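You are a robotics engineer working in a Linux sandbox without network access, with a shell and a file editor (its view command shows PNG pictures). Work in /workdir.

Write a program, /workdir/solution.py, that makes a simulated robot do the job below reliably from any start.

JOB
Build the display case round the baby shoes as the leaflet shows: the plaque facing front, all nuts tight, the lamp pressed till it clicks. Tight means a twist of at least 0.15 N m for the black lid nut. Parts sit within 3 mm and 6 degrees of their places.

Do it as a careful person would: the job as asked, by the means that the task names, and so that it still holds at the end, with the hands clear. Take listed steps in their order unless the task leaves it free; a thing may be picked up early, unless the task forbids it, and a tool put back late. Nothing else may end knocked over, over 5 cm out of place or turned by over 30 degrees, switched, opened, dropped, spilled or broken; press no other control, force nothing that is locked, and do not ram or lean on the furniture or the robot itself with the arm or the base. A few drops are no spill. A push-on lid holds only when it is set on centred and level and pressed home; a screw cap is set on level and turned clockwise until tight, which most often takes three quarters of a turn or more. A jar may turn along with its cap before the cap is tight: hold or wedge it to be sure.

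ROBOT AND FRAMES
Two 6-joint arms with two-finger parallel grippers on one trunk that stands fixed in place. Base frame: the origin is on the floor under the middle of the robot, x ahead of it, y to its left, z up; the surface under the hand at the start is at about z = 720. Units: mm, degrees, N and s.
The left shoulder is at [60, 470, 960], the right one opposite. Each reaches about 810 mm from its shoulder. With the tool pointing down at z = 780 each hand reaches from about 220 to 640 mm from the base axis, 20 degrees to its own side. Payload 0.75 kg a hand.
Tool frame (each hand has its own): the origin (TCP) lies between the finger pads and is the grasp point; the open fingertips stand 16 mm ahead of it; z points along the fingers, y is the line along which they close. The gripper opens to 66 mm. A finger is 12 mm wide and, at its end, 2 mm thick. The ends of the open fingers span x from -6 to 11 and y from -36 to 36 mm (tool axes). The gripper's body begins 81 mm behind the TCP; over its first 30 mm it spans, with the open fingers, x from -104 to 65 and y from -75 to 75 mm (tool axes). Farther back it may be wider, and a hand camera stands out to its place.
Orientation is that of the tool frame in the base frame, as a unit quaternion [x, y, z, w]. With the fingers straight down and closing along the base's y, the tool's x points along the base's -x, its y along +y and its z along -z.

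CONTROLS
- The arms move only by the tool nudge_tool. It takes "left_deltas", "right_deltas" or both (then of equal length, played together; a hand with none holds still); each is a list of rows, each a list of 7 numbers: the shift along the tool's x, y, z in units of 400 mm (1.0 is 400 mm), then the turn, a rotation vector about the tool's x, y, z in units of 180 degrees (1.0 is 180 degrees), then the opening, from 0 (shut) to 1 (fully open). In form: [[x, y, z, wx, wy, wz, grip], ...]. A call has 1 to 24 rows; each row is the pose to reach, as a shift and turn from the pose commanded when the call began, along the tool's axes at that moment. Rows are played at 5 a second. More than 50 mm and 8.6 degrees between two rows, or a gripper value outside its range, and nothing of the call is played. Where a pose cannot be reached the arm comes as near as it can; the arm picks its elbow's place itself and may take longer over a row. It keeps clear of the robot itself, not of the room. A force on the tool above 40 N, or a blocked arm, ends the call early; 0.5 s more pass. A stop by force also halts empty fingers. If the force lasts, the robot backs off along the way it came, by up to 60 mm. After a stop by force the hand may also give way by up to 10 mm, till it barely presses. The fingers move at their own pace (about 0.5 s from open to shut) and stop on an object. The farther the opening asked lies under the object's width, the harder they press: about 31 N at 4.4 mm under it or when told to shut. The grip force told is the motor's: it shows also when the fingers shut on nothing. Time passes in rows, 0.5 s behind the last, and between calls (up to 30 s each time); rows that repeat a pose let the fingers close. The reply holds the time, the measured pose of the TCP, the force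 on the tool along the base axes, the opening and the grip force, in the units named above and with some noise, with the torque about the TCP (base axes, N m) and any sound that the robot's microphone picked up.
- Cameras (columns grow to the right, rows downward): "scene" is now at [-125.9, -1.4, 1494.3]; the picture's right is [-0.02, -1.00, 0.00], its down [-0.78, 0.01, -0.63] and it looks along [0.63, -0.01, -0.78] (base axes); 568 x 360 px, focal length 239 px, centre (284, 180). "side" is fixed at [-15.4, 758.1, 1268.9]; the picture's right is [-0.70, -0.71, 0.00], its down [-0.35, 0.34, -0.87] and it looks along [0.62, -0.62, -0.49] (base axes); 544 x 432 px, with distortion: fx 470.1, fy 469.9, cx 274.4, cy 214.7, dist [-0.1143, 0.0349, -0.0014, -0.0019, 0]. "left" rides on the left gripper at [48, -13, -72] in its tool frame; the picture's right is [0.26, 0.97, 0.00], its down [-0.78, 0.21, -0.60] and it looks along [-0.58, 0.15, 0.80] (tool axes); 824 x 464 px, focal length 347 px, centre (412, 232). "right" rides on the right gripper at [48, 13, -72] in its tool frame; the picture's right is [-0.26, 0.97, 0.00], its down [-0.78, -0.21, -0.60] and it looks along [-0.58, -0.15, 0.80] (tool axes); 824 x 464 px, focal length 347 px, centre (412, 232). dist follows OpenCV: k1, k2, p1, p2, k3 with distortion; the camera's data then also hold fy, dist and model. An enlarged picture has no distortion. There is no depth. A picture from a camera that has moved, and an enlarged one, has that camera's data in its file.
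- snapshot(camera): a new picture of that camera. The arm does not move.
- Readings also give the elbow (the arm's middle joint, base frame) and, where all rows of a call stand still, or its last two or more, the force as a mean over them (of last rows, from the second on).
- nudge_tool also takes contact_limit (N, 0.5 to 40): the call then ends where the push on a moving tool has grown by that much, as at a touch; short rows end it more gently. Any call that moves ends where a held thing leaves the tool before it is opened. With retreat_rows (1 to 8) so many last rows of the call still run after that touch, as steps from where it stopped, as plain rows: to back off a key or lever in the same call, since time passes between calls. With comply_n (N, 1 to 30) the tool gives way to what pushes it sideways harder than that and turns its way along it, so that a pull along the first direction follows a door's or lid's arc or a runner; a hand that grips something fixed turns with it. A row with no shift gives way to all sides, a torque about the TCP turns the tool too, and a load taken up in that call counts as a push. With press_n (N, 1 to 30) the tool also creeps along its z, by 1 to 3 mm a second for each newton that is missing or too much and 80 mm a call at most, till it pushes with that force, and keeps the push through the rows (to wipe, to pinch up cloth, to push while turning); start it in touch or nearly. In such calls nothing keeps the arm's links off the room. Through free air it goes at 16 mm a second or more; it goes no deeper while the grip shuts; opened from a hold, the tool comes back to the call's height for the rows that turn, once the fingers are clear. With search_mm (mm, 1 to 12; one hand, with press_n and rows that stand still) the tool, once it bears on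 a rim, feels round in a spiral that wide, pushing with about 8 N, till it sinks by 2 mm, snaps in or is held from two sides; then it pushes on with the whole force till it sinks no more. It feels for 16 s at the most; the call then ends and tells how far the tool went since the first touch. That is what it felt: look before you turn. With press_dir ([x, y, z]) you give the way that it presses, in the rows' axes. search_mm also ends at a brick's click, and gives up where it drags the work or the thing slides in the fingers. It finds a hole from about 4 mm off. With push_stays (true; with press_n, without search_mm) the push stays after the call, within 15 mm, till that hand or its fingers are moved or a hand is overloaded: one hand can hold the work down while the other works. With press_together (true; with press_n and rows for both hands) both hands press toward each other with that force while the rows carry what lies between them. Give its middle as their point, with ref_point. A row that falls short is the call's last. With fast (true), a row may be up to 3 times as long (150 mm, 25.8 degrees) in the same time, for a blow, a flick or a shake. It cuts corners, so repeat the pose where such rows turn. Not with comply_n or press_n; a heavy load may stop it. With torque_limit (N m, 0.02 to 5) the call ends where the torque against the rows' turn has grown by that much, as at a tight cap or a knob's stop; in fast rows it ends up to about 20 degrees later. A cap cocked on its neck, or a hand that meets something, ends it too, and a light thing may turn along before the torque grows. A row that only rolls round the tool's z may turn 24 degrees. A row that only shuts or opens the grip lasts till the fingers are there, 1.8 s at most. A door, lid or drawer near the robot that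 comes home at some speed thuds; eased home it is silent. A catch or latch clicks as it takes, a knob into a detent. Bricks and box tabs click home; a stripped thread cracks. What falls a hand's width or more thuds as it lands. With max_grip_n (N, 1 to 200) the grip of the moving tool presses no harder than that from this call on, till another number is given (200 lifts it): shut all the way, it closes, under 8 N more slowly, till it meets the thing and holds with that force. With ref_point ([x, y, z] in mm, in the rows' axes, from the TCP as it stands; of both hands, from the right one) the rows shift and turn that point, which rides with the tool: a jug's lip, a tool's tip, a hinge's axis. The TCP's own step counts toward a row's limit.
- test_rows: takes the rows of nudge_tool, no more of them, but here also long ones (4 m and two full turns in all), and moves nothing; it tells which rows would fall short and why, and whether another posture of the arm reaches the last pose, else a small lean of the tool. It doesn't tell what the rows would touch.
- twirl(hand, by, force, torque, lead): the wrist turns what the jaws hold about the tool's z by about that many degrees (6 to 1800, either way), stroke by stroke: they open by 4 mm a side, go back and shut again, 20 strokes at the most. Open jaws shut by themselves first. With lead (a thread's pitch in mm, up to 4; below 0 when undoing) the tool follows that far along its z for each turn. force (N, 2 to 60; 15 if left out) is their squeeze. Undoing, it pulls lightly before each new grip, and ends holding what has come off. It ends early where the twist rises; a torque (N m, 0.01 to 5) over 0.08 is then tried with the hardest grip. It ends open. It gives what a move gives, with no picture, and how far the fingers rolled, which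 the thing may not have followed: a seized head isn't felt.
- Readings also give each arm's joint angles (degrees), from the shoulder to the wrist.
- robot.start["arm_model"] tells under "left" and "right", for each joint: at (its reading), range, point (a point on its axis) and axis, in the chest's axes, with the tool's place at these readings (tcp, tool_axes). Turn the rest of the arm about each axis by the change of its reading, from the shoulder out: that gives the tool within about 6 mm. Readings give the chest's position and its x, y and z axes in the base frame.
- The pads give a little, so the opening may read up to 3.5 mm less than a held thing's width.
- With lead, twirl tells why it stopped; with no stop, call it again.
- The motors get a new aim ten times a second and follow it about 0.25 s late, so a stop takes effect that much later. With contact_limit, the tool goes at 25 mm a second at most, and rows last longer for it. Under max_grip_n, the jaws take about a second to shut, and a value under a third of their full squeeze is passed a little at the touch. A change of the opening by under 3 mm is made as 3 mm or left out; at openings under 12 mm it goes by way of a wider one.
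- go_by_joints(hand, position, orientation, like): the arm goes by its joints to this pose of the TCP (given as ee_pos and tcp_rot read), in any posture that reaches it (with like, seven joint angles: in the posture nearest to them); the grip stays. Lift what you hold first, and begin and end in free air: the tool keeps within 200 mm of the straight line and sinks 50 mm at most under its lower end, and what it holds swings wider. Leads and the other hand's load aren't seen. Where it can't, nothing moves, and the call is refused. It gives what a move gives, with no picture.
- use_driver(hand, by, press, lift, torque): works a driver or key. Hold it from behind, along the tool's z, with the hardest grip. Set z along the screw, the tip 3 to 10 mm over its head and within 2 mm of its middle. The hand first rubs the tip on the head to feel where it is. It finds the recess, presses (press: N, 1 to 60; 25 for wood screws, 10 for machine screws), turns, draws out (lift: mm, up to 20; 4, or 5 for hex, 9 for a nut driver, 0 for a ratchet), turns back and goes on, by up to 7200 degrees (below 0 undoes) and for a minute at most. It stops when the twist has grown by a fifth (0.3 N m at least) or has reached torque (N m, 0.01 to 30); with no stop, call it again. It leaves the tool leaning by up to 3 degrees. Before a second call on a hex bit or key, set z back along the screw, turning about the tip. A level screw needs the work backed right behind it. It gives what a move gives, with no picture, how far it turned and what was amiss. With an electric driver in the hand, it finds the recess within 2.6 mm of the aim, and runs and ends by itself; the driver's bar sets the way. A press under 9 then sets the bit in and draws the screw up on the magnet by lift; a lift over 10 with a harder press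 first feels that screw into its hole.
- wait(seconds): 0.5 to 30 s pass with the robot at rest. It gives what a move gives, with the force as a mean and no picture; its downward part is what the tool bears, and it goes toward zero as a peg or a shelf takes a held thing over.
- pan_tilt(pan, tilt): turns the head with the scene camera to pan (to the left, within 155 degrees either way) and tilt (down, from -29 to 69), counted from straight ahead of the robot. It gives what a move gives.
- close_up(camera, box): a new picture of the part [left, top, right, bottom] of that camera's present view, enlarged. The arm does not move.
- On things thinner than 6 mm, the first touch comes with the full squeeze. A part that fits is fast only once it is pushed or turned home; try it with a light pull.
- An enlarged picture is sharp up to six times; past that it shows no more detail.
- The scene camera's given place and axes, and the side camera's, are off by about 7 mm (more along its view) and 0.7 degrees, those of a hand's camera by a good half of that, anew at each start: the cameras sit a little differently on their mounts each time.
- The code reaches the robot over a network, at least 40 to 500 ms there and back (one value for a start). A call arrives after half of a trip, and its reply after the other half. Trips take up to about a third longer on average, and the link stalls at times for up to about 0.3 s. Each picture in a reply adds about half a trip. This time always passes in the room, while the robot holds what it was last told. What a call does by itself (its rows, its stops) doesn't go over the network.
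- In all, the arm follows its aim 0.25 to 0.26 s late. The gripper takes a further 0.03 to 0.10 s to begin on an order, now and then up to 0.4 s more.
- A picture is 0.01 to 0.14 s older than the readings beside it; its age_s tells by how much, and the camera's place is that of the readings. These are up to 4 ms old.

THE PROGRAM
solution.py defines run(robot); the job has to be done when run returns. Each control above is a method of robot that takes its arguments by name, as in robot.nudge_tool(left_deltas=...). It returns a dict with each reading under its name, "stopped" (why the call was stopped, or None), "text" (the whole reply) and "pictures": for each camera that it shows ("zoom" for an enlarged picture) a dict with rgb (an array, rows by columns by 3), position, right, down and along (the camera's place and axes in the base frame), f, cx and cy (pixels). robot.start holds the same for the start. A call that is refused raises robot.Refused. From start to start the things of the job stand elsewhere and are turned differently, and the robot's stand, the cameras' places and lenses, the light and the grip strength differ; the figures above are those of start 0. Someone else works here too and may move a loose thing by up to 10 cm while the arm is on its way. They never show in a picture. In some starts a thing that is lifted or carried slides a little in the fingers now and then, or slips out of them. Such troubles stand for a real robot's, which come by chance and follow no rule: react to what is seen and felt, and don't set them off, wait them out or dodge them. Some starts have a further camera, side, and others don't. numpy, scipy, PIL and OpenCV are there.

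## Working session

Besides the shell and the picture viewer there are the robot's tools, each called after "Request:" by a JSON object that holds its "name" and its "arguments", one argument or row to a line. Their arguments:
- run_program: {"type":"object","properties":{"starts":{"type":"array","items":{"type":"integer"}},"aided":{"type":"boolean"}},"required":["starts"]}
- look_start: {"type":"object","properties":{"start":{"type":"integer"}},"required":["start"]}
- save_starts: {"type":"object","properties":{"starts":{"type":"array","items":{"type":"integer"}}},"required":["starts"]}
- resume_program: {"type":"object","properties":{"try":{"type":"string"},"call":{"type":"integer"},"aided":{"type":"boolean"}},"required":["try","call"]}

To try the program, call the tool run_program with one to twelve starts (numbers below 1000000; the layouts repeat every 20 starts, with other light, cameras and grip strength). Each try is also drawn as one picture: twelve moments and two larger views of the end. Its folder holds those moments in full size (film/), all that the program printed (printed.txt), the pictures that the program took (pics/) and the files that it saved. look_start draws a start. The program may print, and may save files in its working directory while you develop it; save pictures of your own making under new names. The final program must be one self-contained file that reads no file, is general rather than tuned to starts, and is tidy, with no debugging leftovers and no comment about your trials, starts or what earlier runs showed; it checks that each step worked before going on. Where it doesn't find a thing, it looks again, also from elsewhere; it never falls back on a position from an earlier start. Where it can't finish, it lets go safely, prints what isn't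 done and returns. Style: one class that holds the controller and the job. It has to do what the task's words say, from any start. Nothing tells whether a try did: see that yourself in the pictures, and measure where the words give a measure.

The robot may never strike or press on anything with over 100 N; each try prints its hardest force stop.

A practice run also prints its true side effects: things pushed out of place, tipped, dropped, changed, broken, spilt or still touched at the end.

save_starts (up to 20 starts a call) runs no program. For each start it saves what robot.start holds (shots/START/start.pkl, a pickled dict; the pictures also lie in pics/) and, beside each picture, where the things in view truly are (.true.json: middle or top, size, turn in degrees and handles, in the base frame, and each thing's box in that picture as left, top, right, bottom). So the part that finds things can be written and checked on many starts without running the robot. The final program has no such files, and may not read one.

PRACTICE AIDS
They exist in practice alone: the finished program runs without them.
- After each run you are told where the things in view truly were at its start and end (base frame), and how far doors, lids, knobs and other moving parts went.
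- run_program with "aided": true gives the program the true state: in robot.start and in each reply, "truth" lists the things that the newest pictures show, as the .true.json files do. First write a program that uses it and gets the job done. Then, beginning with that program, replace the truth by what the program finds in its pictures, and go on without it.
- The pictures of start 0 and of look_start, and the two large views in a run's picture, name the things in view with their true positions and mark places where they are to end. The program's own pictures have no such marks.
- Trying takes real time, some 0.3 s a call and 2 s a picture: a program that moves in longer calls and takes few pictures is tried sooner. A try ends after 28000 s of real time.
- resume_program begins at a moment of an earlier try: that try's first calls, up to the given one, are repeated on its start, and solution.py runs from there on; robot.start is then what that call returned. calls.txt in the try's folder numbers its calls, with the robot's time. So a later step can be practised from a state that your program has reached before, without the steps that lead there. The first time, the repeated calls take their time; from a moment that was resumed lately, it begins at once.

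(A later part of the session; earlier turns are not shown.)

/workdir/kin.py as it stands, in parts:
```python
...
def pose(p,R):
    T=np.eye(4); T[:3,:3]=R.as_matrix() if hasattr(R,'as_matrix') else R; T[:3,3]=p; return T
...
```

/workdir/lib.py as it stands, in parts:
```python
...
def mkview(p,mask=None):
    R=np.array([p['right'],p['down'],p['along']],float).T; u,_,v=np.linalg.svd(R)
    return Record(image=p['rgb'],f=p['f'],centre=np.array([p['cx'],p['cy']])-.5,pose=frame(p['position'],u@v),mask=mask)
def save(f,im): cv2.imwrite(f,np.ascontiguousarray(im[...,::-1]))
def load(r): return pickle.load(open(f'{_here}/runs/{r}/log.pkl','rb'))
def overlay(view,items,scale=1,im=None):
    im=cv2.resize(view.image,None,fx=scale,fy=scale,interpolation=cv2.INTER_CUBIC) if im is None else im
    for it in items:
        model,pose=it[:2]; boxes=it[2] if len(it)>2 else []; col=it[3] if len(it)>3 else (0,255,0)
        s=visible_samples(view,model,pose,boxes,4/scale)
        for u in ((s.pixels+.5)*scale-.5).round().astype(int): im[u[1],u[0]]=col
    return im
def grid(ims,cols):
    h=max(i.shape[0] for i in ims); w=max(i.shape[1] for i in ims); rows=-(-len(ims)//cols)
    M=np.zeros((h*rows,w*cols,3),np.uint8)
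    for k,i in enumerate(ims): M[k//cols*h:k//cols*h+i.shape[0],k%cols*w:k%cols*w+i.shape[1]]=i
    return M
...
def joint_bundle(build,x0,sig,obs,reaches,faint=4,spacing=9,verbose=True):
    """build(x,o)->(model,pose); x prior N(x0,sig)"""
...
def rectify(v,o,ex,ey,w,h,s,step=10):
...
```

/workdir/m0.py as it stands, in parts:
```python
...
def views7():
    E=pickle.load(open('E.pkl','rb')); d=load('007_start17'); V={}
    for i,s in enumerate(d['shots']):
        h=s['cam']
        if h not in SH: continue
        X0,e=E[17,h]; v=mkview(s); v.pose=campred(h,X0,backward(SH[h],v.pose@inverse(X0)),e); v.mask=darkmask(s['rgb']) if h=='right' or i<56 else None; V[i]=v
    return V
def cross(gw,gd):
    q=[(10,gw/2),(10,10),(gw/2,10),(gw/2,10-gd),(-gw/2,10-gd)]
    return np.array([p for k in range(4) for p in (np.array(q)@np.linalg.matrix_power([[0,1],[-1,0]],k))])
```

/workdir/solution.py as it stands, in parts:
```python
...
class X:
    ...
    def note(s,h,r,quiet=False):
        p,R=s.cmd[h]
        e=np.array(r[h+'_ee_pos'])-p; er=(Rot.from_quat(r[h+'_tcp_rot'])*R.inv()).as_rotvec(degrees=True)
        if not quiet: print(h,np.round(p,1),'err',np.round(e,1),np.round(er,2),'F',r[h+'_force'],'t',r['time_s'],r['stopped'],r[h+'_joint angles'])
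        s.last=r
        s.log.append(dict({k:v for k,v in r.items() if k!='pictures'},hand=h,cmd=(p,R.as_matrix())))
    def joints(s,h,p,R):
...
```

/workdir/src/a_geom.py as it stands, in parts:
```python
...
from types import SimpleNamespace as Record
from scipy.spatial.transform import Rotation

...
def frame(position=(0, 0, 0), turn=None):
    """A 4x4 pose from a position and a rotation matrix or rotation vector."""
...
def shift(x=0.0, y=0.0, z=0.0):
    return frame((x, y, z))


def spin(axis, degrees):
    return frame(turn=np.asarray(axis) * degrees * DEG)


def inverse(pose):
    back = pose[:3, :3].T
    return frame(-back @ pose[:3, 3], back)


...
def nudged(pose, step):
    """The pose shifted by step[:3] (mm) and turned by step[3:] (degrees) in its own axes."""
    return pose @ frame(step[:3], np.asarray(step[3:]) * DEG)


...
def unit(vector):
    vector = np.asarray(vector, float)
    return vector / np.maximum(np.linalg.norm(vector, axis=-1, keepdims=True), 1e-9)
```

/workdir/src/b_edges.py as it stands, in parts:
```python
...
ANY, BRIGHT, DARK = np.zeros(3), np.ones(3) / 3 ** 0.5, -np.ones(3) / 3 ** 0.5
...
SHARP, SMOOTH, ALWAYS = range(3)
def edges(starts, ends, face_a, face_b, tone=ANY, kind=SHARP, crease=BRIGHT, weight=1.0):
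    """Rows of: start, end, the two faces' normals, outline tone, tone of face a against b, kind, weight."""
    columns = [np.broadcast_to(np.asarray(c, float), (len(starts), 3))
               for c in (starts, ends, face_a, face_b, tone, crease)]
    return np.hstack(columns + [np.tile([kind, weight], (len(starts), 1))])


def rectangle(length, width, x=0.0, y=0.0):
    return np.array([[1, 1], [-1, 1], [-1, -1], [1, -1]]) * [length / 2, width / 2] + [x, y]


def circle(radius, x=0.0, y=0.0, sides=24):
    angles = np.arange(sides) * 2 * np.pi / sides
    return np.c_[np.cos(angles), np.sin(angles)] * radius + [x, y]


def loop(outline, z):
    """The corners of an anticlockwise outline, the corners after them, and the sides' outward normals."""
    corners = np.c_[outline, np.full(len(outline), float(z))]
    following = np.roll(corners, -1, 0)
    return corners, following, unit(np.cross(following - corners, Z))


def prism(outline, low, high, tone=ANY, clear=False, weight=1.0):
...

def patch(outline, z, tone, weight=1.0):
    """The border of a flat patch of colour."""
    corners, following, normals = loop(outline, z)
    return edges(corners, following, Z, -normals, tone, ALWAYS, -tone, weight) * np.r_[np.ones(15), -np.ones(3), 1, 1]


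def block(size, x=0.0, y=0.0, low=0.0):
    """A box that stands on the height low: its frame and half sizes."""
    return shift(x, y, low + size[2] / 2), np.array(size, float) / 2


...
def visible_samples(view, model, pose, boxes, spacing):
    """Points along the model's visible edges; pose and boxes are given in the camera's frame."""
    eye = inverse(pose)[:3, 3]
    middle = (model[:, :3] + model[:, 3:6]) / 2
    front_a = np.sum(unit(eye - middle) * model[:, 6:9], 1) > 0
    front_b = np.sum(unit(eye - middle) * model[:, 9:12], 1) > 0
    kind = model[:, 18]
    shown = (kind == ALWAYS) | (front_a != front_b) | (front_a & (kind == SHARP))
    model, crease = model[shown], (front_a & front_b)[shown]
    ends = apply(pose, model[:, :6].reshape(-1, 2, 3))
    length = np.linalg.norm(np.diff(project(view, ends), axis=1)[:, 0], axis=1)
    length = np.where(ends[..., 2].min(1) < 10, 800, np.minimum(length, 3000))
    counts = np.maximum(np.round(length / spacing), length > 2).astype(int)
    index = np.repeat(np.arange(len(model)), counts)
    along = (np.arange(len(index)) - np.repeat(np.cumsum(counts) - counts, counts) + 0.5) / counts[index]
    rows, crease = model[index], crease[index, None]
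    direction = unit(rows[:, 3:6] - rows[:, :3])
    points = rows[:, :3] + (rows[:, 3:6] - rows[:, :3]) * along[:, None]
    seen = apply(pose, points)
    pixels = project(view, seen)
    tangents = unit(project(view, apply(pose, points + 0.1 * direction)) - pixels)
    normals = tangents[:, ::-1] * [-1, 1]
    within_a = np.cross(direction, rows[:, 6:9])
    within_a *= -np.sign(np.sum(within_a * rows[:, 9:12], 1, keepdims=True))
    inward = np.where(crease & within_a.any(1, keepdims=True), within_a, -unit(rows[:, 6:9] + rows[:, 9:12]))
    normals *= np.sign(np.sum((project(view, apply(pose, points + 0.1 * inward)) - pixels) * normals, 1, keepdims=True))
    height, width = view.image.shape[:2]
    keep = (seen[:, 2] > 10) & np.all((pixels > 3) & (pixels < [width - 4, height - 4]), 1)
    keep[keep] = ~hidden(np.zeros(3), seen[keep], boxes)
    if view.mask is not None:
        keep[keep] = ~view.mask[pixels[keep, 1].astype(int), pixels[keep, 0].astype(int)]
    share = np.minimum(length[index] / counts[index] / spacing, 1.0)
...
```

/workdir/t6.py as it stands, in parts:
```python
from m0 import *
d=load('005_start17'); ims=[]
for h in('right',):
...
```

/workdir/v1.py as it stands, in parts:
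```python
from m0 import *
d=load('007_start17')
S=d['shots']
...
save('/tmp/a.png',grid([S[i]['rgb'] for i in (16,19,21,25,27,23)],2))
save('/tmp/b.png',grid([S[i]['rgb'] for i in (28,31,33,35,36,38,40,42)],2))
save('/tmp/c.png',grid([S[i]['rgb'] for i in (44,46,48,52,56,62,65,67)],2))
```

View /tmp/a.png

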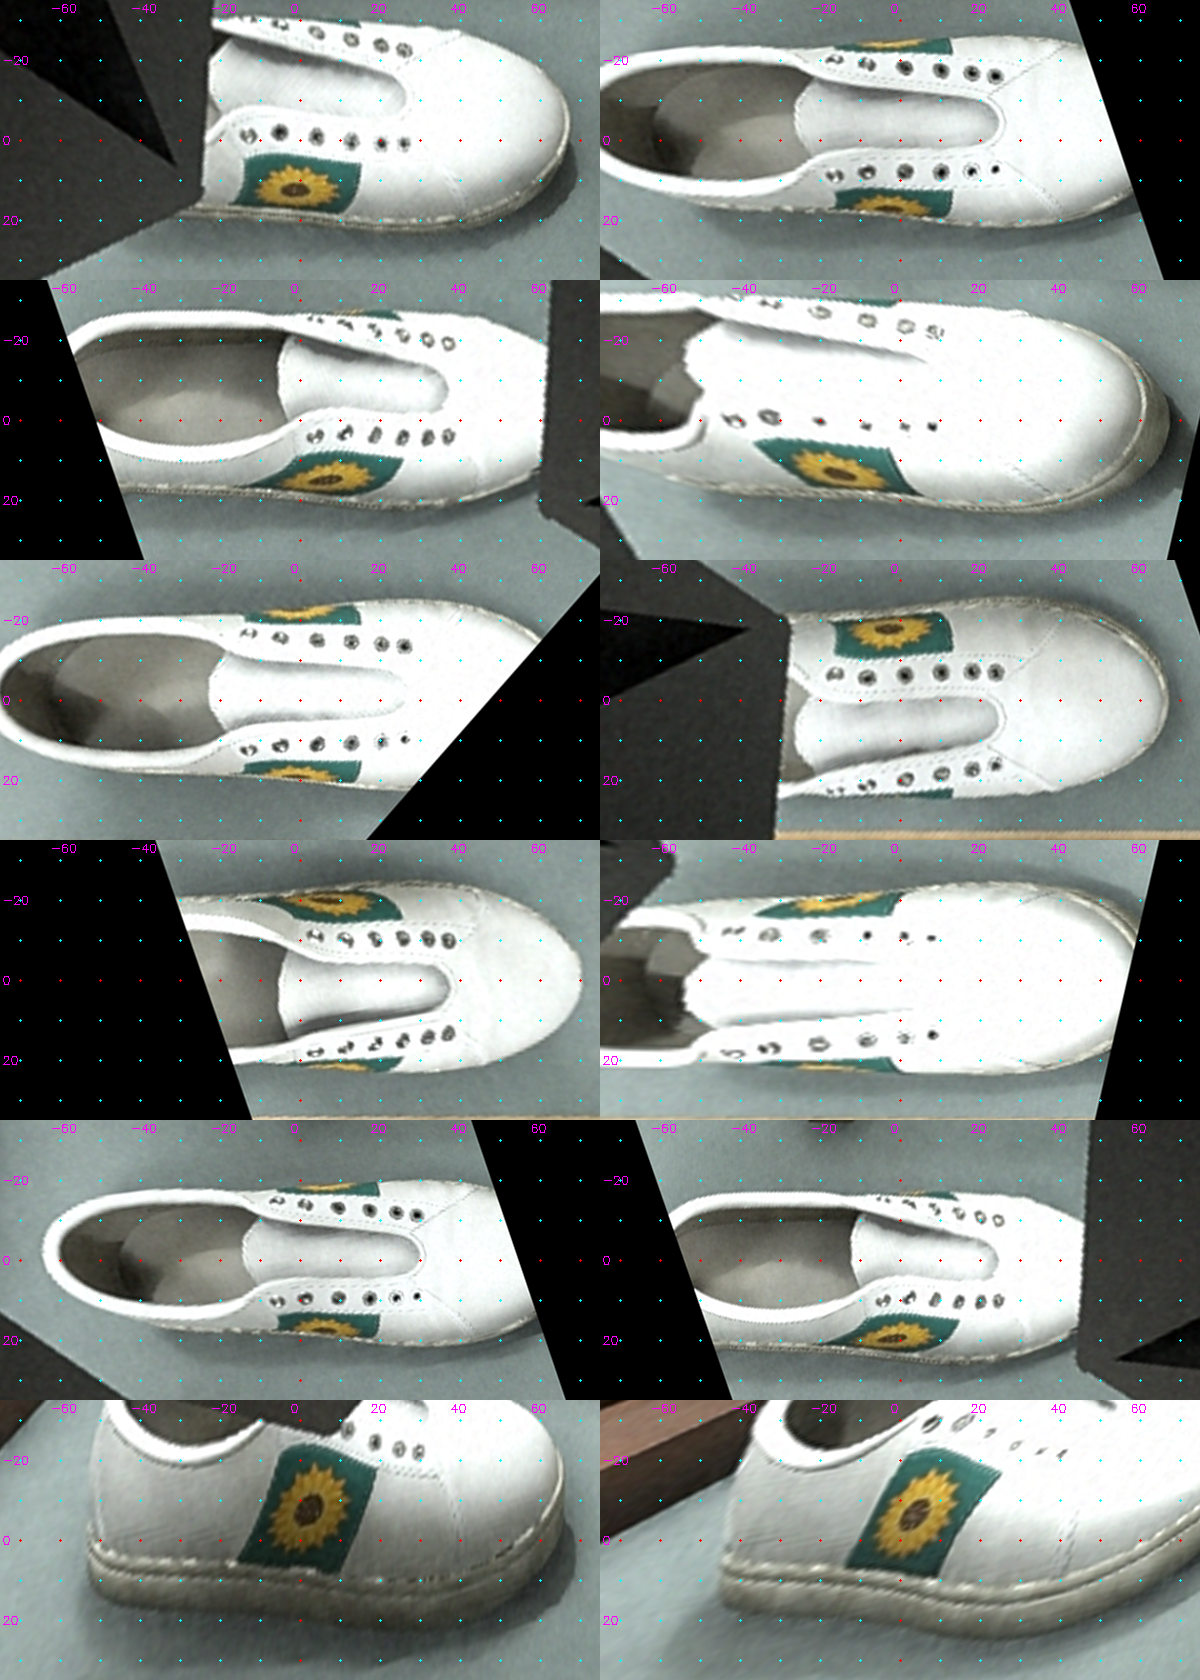

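```bash
cd /workdir && python3 - <<'E'
s=open('src/b_edges.py').read()
a=s.index('def patch('); b=s.index('def block(')
s=s[:a]+'''def border(points, facing, tone, weight=1.0):
    """A line on a surface that faces that way; what lies to the line's left has the tone."""
    points = np.asarray(points, float)
    outward = unit(np.cross(np.diff(points, axis=0), facing))
    return edges(points[:-1], points[1:], facing, unit(facing + 0.01 * outward), tone, SHARP, tone, weight)


def patch(outline, z, tone, weight=1.0):
    """The border of a level patch of colour."""
    corners = loop(outline, z)[0]
    return border(np.vstack([corners, corners[:1]]), Z, tone, weight)


def rounded(points, tone):
    """The outline of a smooth body that is stretched over the points."""
    hull = ConvexHull(points)
    pairs = [(face, other, [k for k in corners if k in hull.simplices[other]])
             for face, corners in enumerate(hull.simplices) for other in hull.neighbors[face] if face < other]
    faces, others, ends = (np.array(column) for column in zip(*pairs))
    return edges(points[ends[:, 0]], points[ends[:, 1]], hull.equations[faces, :3], hull.equations[others, :3], tone, SMOOTH)


'''+s[b:]
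s=s.replace("    within_a *= -np.sign(np.sum(within_a * rows[:, 9:12], 1, keepdims=True))","    within_a *= -np.sign(np.sum(within_a * rows[:, 9:12], 1, keepdims=True))")
s=s.replace("""    shown = (kind == ALWAYS) | (front_a != front_b) | (front_a & (kind == SHARP))
""","""    shown = (kind == ALWAYS) | (front_a != front_b) | (front_a & (kind == SHARP))
""")
open('src/b_edges.py','w').write(s)
s=open('src/a_geom.py').read().replace("from scipy.spatial.transform","from scipy.spatial import ConvexHull\nfrom scipy.spatial.transform")
open('src/a_geom.py','w').write(s)
E
cat > t14.py <<'E'
from m0 import *
V=views7(); ims=[]
def solve(fn,g,places,idx,reaches,free=(1,1,.3,.2,.2,1),faint=4,show=(),sg=3,boxes=lambda T:[],sc=1):
    n=len(g); obs=[]
    for a,i in enumerate(idx):
        for j in (i,i+1):
            for b in range(len(places)): obs.append(dict(view=V[j],a=a,b=b,uses=list(range(n))+list(range(n+6*a,n+6*a+6))+list(range(n+6*len(idx)+6*b,n+6*len(idx)+6*b+6))))
    cache={}
    def build(x,o):
        cam=nudged(o['view'].pose@shift(z=150),x[n+6*o['a']:n+6*o['a']+6])@shift(z=-150); k=n+6*len(idx)+6*o['b']
        key=x[:n].tobytes()
        if key not in cache: cache[key]=fn(x[:n])
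        return cache[key],inverse(cam)@nudged(places[o['b']],x[k:k+6])
    x,sd=joint_bundle(build,np.r_[g,np.zeros(6*len(idx)+6*len(places))],np.r_[np.broadcast_to(sg,n),np.tile([1.5,1.5,1.5,.25,.25,.25],len(idx)),np.tile(free,len(places))],obs,reaches,faint)
    print(x[n+6*len(idx):].reshape(-1,6))
    for s in show: ims.append(overlay(V[s],[build(x,o)+([],(255,0,0)) for o in obs if o['view'] is V[s]],sc))
    return x[:n],sd[:n]
if __name__=='__main__':
    HULL=np.array([[-63,0,9],[-59,9,9],[-50,15,9],[-30,18,9],[5,21.5,9],[25,23.5,9],[42,21.5,10],[54,16,11],[62,8,12],[65,0,12],[-65,0,46],[-61,9,45],[-50,15,41],[-25,17,36],[-5,15,37],[40,17,21],[56,8,21]],float)
    COL=np.array([[-15,0,44],[-12,8,41],[-22,13.5,37],[-35,14,37.5],[-48,12,42],[-57,7,46],[-61,0,47]],float)
    PAT=np.array([[-11,19,10],[14,21.5,10],[17,19.5,21],[19,15,30],[-5,14.5,36],[-8,18,24]],float)
    def both(p): return np.vstack([p,(p*[1,-1,1])[::-1]])
    H0=np.vstack([HULL,HULL[HULL[:,1]>0]*[1,-1,1]]); hull=ConvexHull(H0); R0=rounded(H0,BRIGHT)
    i0=[np.argmin(np.linalg.norm(H0[None]-R0[:,None,k:k+3],axis=2),1) for k in (0,3)]
    g0=np.r_[HULL.ravel(),COL.ravel(),PAT.ravel()]
    def shoe(g):
        p=g.reshape(-1,3); h,c,q=p[:17],p[17:24],p[24:]
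        H=np.vstack([h,h[HULL[:,1]>0]*[1,-1,1]]); R=R0.copy(); R[:,:3]=H[i0[0]]; R[:,3:6]=H[i0[1]]
        q=np.vstack([q,q[:1]]); nrm=unit([0,1,.3])
        return np.vstack([R,border(np.vstack([c,(c*[1,-1,1])[-2::-1]]),Z,DARK),border(q[::-1],nrm,DARK),border(q*[1,-1,1],nrm*[1,-1,1],DARK)])
    sg=np.where(g0==0,1e-3,1.5)
    g,sd=solve(shoe,g0,[shift(x,-235,730)@spin(Z,-90) for x in(353,275)],[16,18,20,22,24,26],[10,8,6,5,4,3,3,2],free=(.5,.3,.2,.2,.2,.2),show=(19,21,23,25,27,16),sg=sg)
    print(g.reshape(-1,3).round(1).tolist())
    save('/tmp/a.png',grid(ims,2))
E
python3 t14.py
```

```text
reach 2 rms 0.592 w 0.7
[[ 0.01  0.43 -0.03  0.34 -0.2  -0.02]
 [ 0.14 -0.14  0.07 -0.24 -0.18 -0.05]]
[[-63.0, 0.0, 9.0], [-62.9, 11.0, 11.0], [-50.2, 18.9, 11.8], [-22.3, 19.3, 7.7], [5.0, 21.5, 9.0], [26.7, 23.8, 9.5], [41.9, 22.1, 10.7], [54.5, 17.2, 11.8], [63.3, 8.8, 14.4], [66.1, -0.0, 15.0], [-62.1, 0.0, 44.0], [-58.7, 8.2, 43.7], [-48.9, 15.0, 37.9], [-23.7, 15.8, 35.9], [-7.5, 14.3, 39.2], [39.9, 18.5, 22.1], [55.3, 10.8, 22.1], [-13.8, -0.0, 43.1], [-10.9, 10.1, 41.8], [-22.1, 12.8, 36.3], [-35.1, 13.2, 33.9], [-48.1, 11.2, 39.0], [-55.9, 6.0, 42.9], [-58.5, -0.0, 43.5], [-14.5, 19.1, 11.4], [10.0, 21.6, 12.1], [15.3, 20.7, 24.1], [17.8, 15.1, 31.6], [-6.0, 14.7, 39.7], [-13.1, 19.7, 19.0]]
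```

View /tmp/a.png

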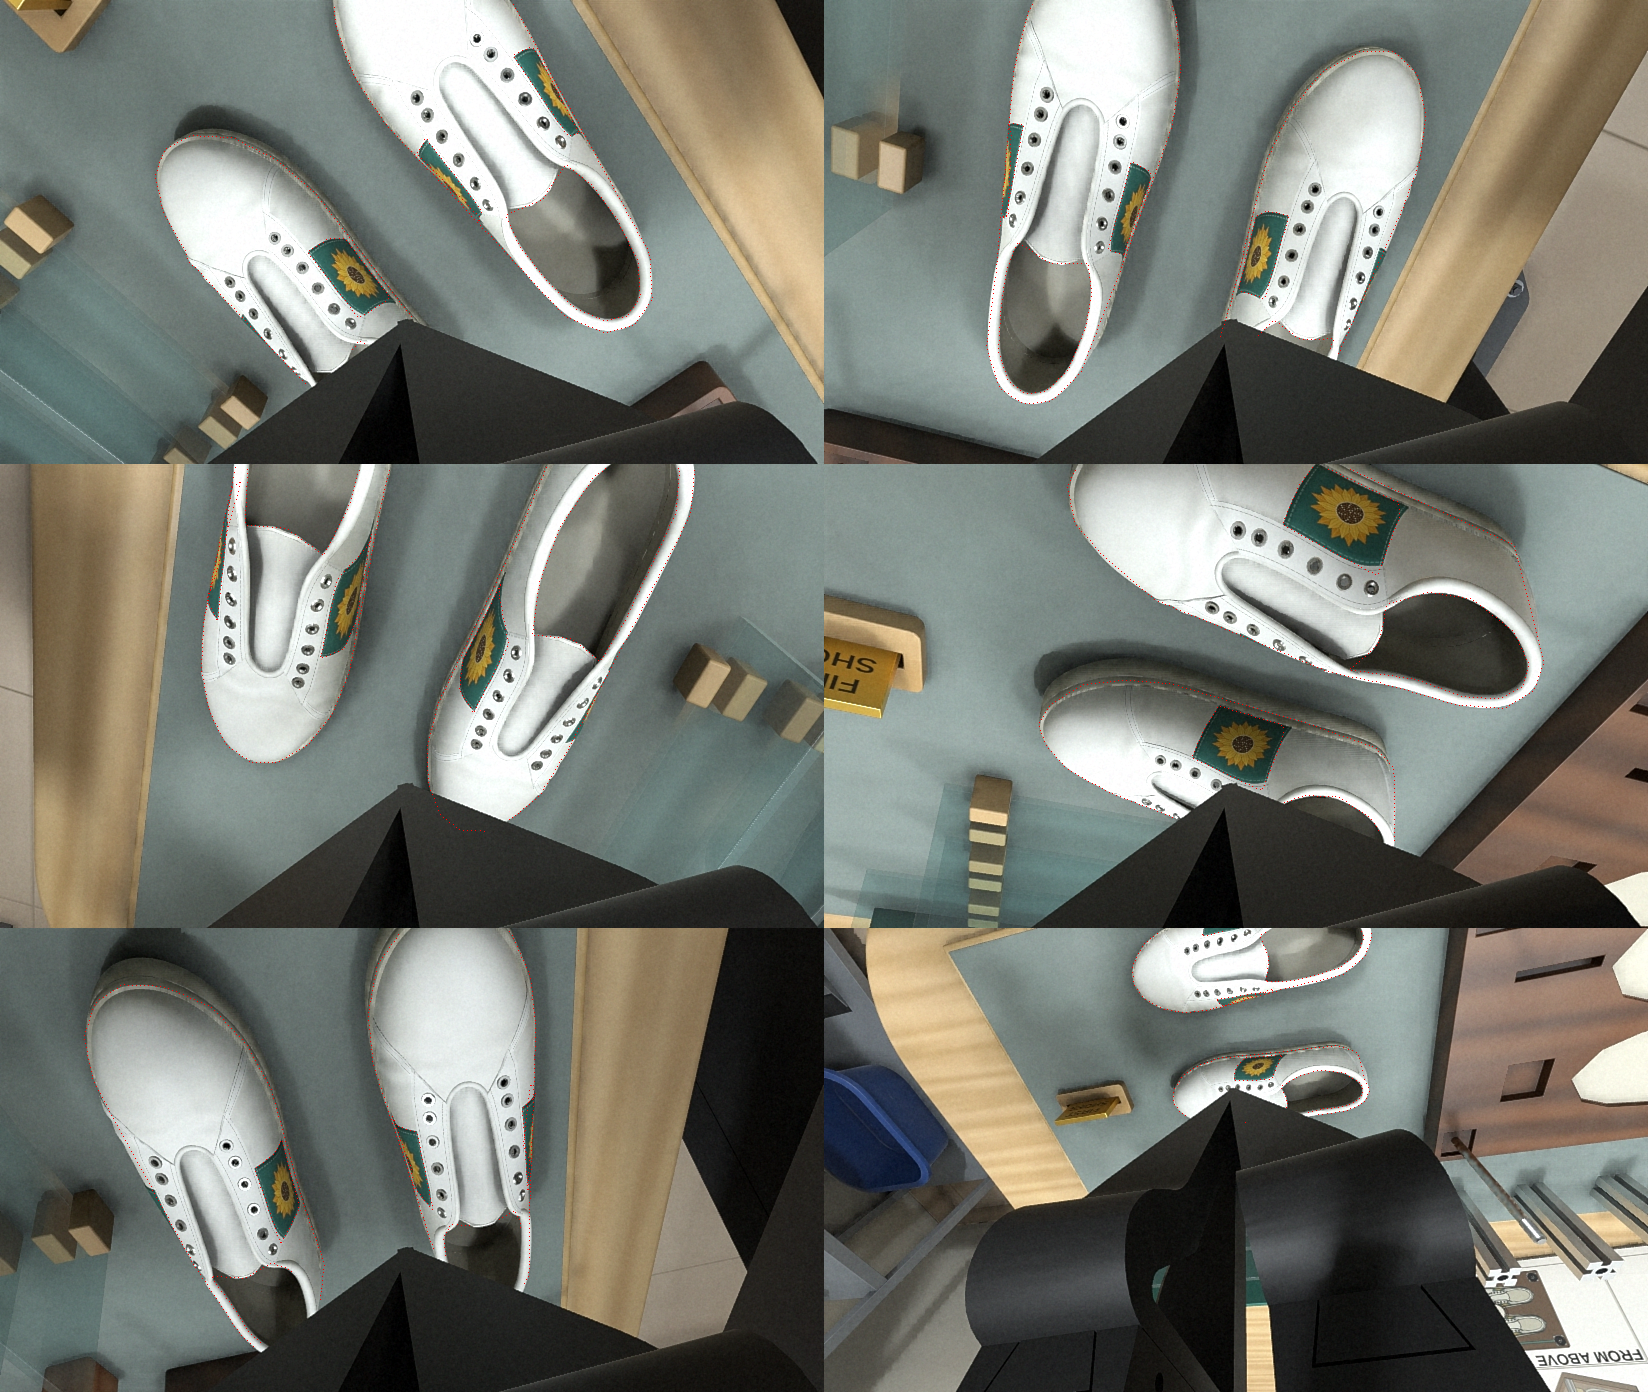

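```bash
cd /workdir && cat > t15.py <<'E'
from t14 import *
def unp(v,uv,z):
    d=v.pose[:3,:3]@np.r_[(np.array(uv)-v.centre)/v.f,1]; return v.pose[:3,3]+d*(z-v.pose[2,3])/d[2]
def tri(*obs):
    A=np.zeros((3,3));b=np.zeros(3)
    for v,uv in obs:
        d=unit(v.pose[:3,:3]@np.r_[(np.array(uv)-v.centre)/v.f,1]); P=np.eye(3)-np.outer(d,d); A+=P; b+=P@v.pose[:3,3]
    return np.linalg.solve(A,b)
c=tri((V[62],(1182-824,990-928)),(V[65],(331,1670-1392)),(V[67],(1094-824,1675-1392))); print(c)
def lamp(g):
    r,h,rt,ch,rb=g
    return np.vstack([prism(circle(r),-h,-ch,BRIGHT)[24:],prism(circle(r),-h,-ch,BRIGHT)[:24],patch(circle(rt),0,BRIGHT),patch(circle(rb),0,DARK)])
for i in(62,63,64,65,66,67): V[i].mask=None
g,sd=solve(lamp,[19,24,17,2,6],[frame(c)@spin(Y,-12)],[62,64,66],[14,10,8,6,5,4,3,3,2],free=(1,1,1,8,8,.1),show=(63,65),sg=[2,4,2,2,1]); print(g,sd)
def plq(g):
    a,b,h,t,w,H=g
    return np.vstack([prism(rectangle(a,b),0,h,YELLOWISH)[:4],prism(rectangle(t,w),h+1,H,YELLOWISH)[[0,1,2,3,8,9,10,11]]])
g,sd=solve(plq,[22,54,8,4,40,32],[shift(348,-365,730)],[28,30,32,34],[10,8,6,5,4,3,3,2],free=(.3,.3,.3,.2,.2,.2),show=(33,35),sg=[2,2,2,.3,.3,.3]); print(g,sd)
def rack(g):
    bx,by,bh,ox,oy=g
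    return np.vstack([prism(rectangle(bx,by,a*ox,b*oy),0,bh,YELLOWISH)[:4] for a in(1,-1) for b in(1,-1)]+[prism(rectangle(4,127),0,75,ANY,True)])
g,sd=solve(rack,[8,14,18,7.5,38],[shift(x,-270,730) for x in(413,448)],[36,38,40,42],[8,6,5,4,3,3,2],free=(.3,.3,.3,.2,.2,.2),show=(37,36),sg=[2,3,4,2,4]); print(g,sd)
save('/tmp/a.png',grid(ims,2))
d=load('007_start17')['shots']
save('/tmp/b.png',grid([d[i]['rgb'] for i in(3,7,11,1,5,9,13,15,2)],3))
print(tri((V[44],(812,1125-928-0)),(V[46],(1464-824,248))))
E
python3 t15.py
```

```text
[216.31  98.12 749.09]
reach 2 rms 0.615 w 0.52
[[  0.58   0.28  -0.28   0.04 -10.74  -0.02]]
[18.63 22.42 18.58  0.21  5.89] [0.13 0.21 0.13 0.04 0.05]
reach 2 rms 0.347 w 0.82
[[ 0.13 -0.06 -0.13  0.    0.29  0.02]]
[23.58 53.35  7.99  3.71 39.46 31.87] [0.09 0.21 0.33 0.02 0.16 0.29]
reach 2 rms 0.623 w 0.44
[[-0.16  0.48 -0.12  0.75 -0.31  0.11]
 [ 0.34 -0.14 -0.38  0.15 -0.07 -0.01]]
[ 7.74 15.34 17.68  6.65 40.25] [0.02 0.1  0.06 0.01 0.06]
[416.98  54.68 849.29]
```

View /tmp/a.png

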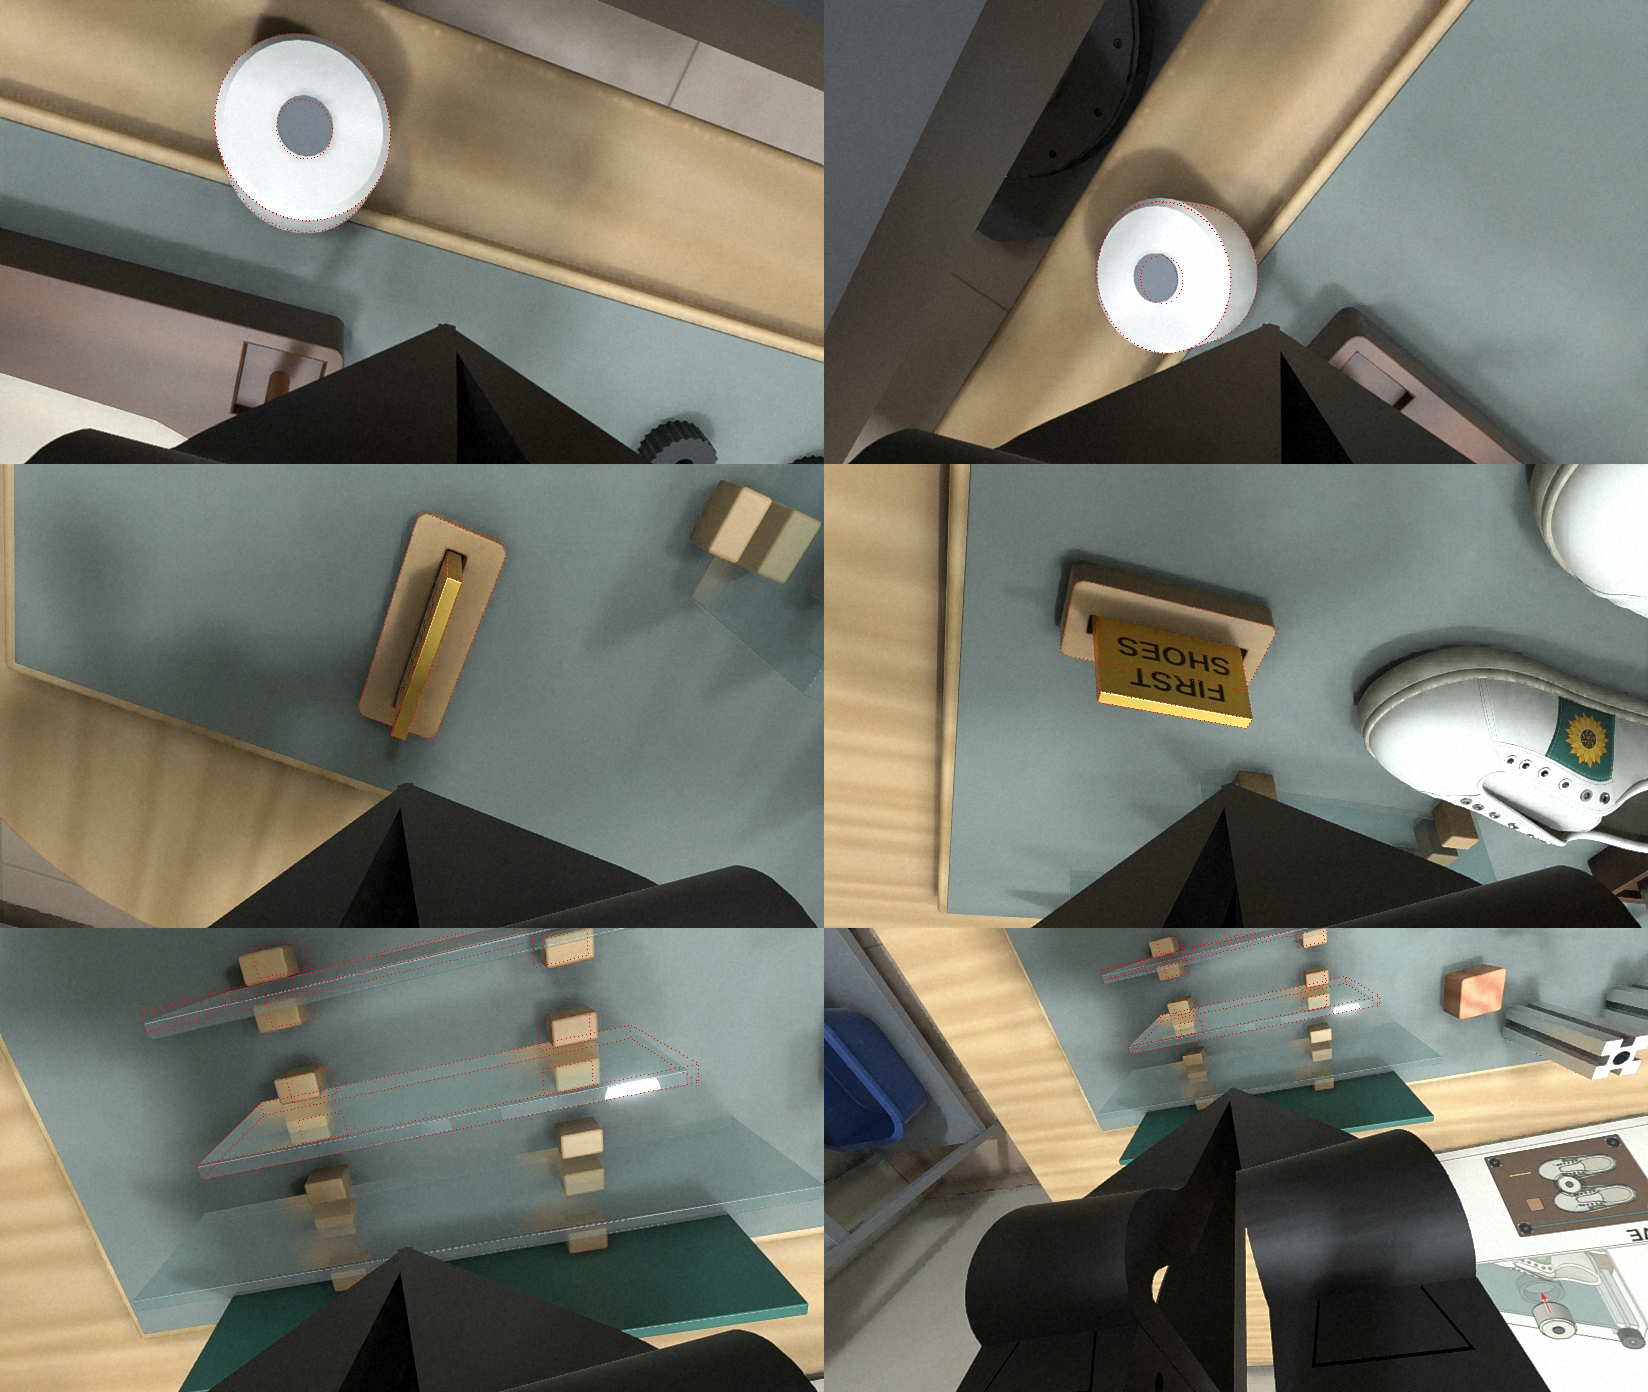

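View /tmp/b.png

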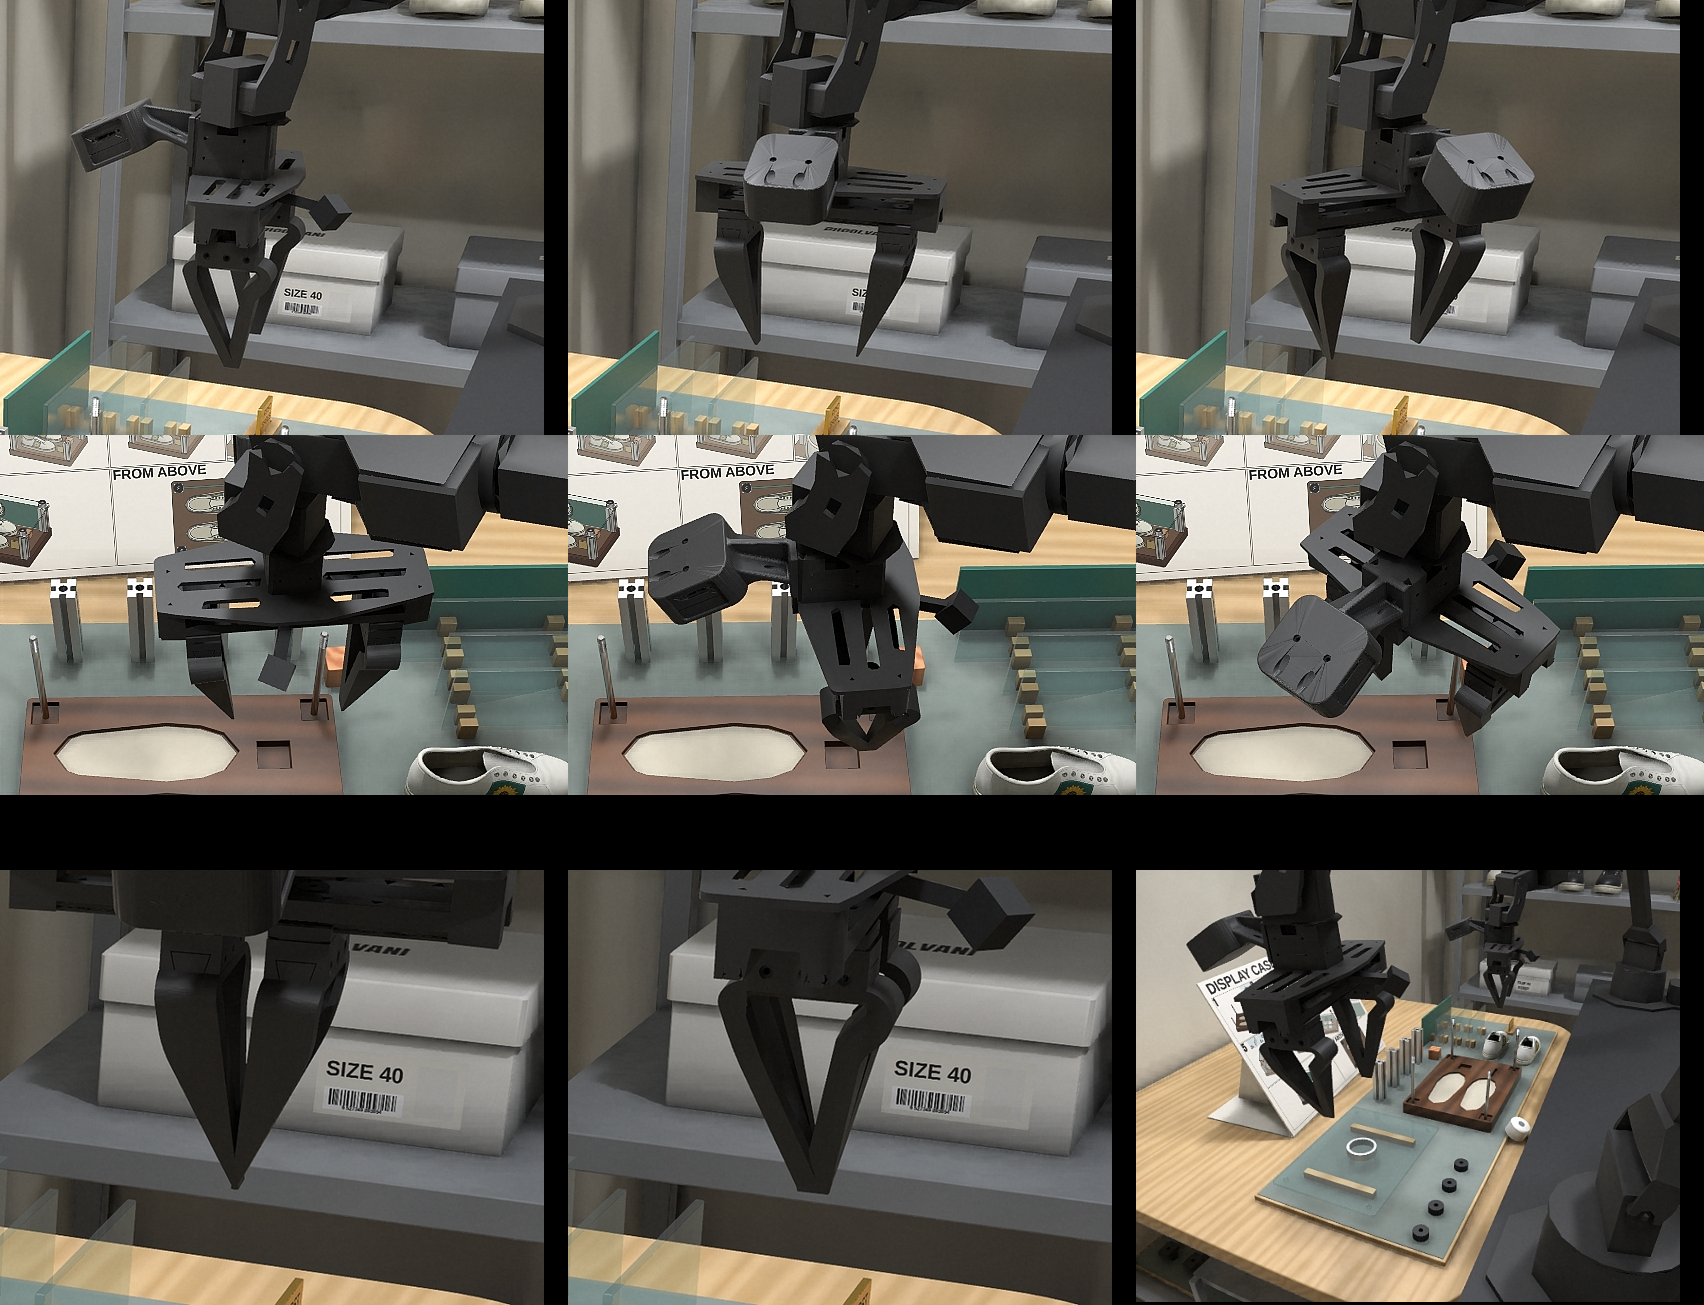

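```bash
cd /workdir && cat > v3.py <<'E'
from m0 import *
ims=[]
for st in range(20):
    s=pickle.load(open(f'shots/{st}/start.pkl','rb')); p=s['pictures']['scene']; v=mkview(p)
    im=rectify(v,(450,0,730),(0,-1,0),(-1,0,0),1300,750,.3,0); cv2.putText(im,str(st),(5,20),0,.7,(255,255,0),2); ims.append(im)
save('/tmp/a.png',grid(ims,4))
d=load('005_start6'); S=[s for s in d['shots'] if s['cam']=='scene']; print([(s['box'],s['f']) for s in S]); print(d['start']['head pan, tilt'])
save('/tmp/b.png',grid([s['rgb'] for s in S[:1]]+[load('005_start17')['shots'][0]['rgb']],2))
E
python3 v3.py; sed -n '/def run/,$p' runs/005_start6/solution.py | head -30
```

```text
[(None, 280.3), ([224, 160, 318, 220], 1681.8), ([260, 159, 354, 219], 1681.8), ([239, 127, 333, 187], 1681.8), ([316, 135, 410, 195], 1681.8), ([315, 168, 409, 228], 1681.8), ([348, 159, 442, 219], 1681.8), ([161, 148, 255, 208], 1681.8), ([155, 184, 249, 244], 1681.8)]
[-2.8, 49.8]
def run(robot):
    t0=time.time(); print('T0',time.strftime('%H:%M:%S'))
    x=X(robot); move=x.move
    pl=[t for t in robot.start['truth'] if 'lid' in t['name'] and 'case' in t['name']][0]['centre']
    off=np.array(pl)-[578,380,751]; B=np.array([495,100,748.])+off
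    rng=np.random.default_rng(1)
    park={'left':[300,520,1020],'right':[300,-520,1020]}
    for h in park: x.joints(h,park[h],down(0))
    def proj(pic,P):
        d=np.array(P)-pic['position']; z=d@pic['along']; return np.array([pic['f']*(d@pic['right'])/z+pic['cx'],pic['f']*(d@pic['down'])/z+pic['cy']])
    pic=x.shot('scene')
    for P in [B+[0,60,20],B+[0,-60,20],B+[150,0,20],B+[100,-270,20],B+[-30,-240,0],B+[0,-360,0],B+[80,280,0],B+[-70,280,0]]:
        u=proj(pic,P); x.shot('scene',[int(u[0]-47),int(u[1]-30),int(u[0]+47),int(u[1]+30)])
    for h,s in (('right',-1),('left',1)):
        n=0
        while n<16:
            p=B+[rng.uniform(-160,60),s*rng.uniform(-60,260),rng.uniform(150,230)]
            hd=np.degrees(np.arctan2(p[1]-SH[h][1],p[0]-60))
            R=down(hd+rng.uniform(-50,50),rng.uniform(-5,35))*Rot.from_euler('z',rng.choice([0,0,1,-1])*rng.uniform(0,140),degrees=True)
            q=ik(h,pose(p,R))
            if q is None or q[2]<np.radians(30) or q[4]<np.radians(25) or abs(q[5])>2.8: continue
            c=R.inv().apply(B-p)-[48,-13*s,-72]; al=np.array([-.58,.15*s,.8]); dn=np.array([-.78,.21*s,-.6]); rt=np.cross(dn,al)
            u,v=c@rt/(c@al),c@dn/(c@al)
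            if c@al<0 or abs(u)>.7 or not -.6<v<-.15: continue
            n+=1
            pc,Rc=x.cmd[h]
            move(h,(p+pc)/2+[0,0,rng.uniform(0,30)],Rc*Rot.from_rotvec((Rc.inv()*R).as_rotvec()/2),quiet=True)
            move(h,p,R,grip=[1,0,.5,0][n%4],hold=2,quiet=True); x.shot(h)
        x.joints(h,park[h],down(0))
    x.save(); print('T1',time.strftime('%H:%M:%S'))
```

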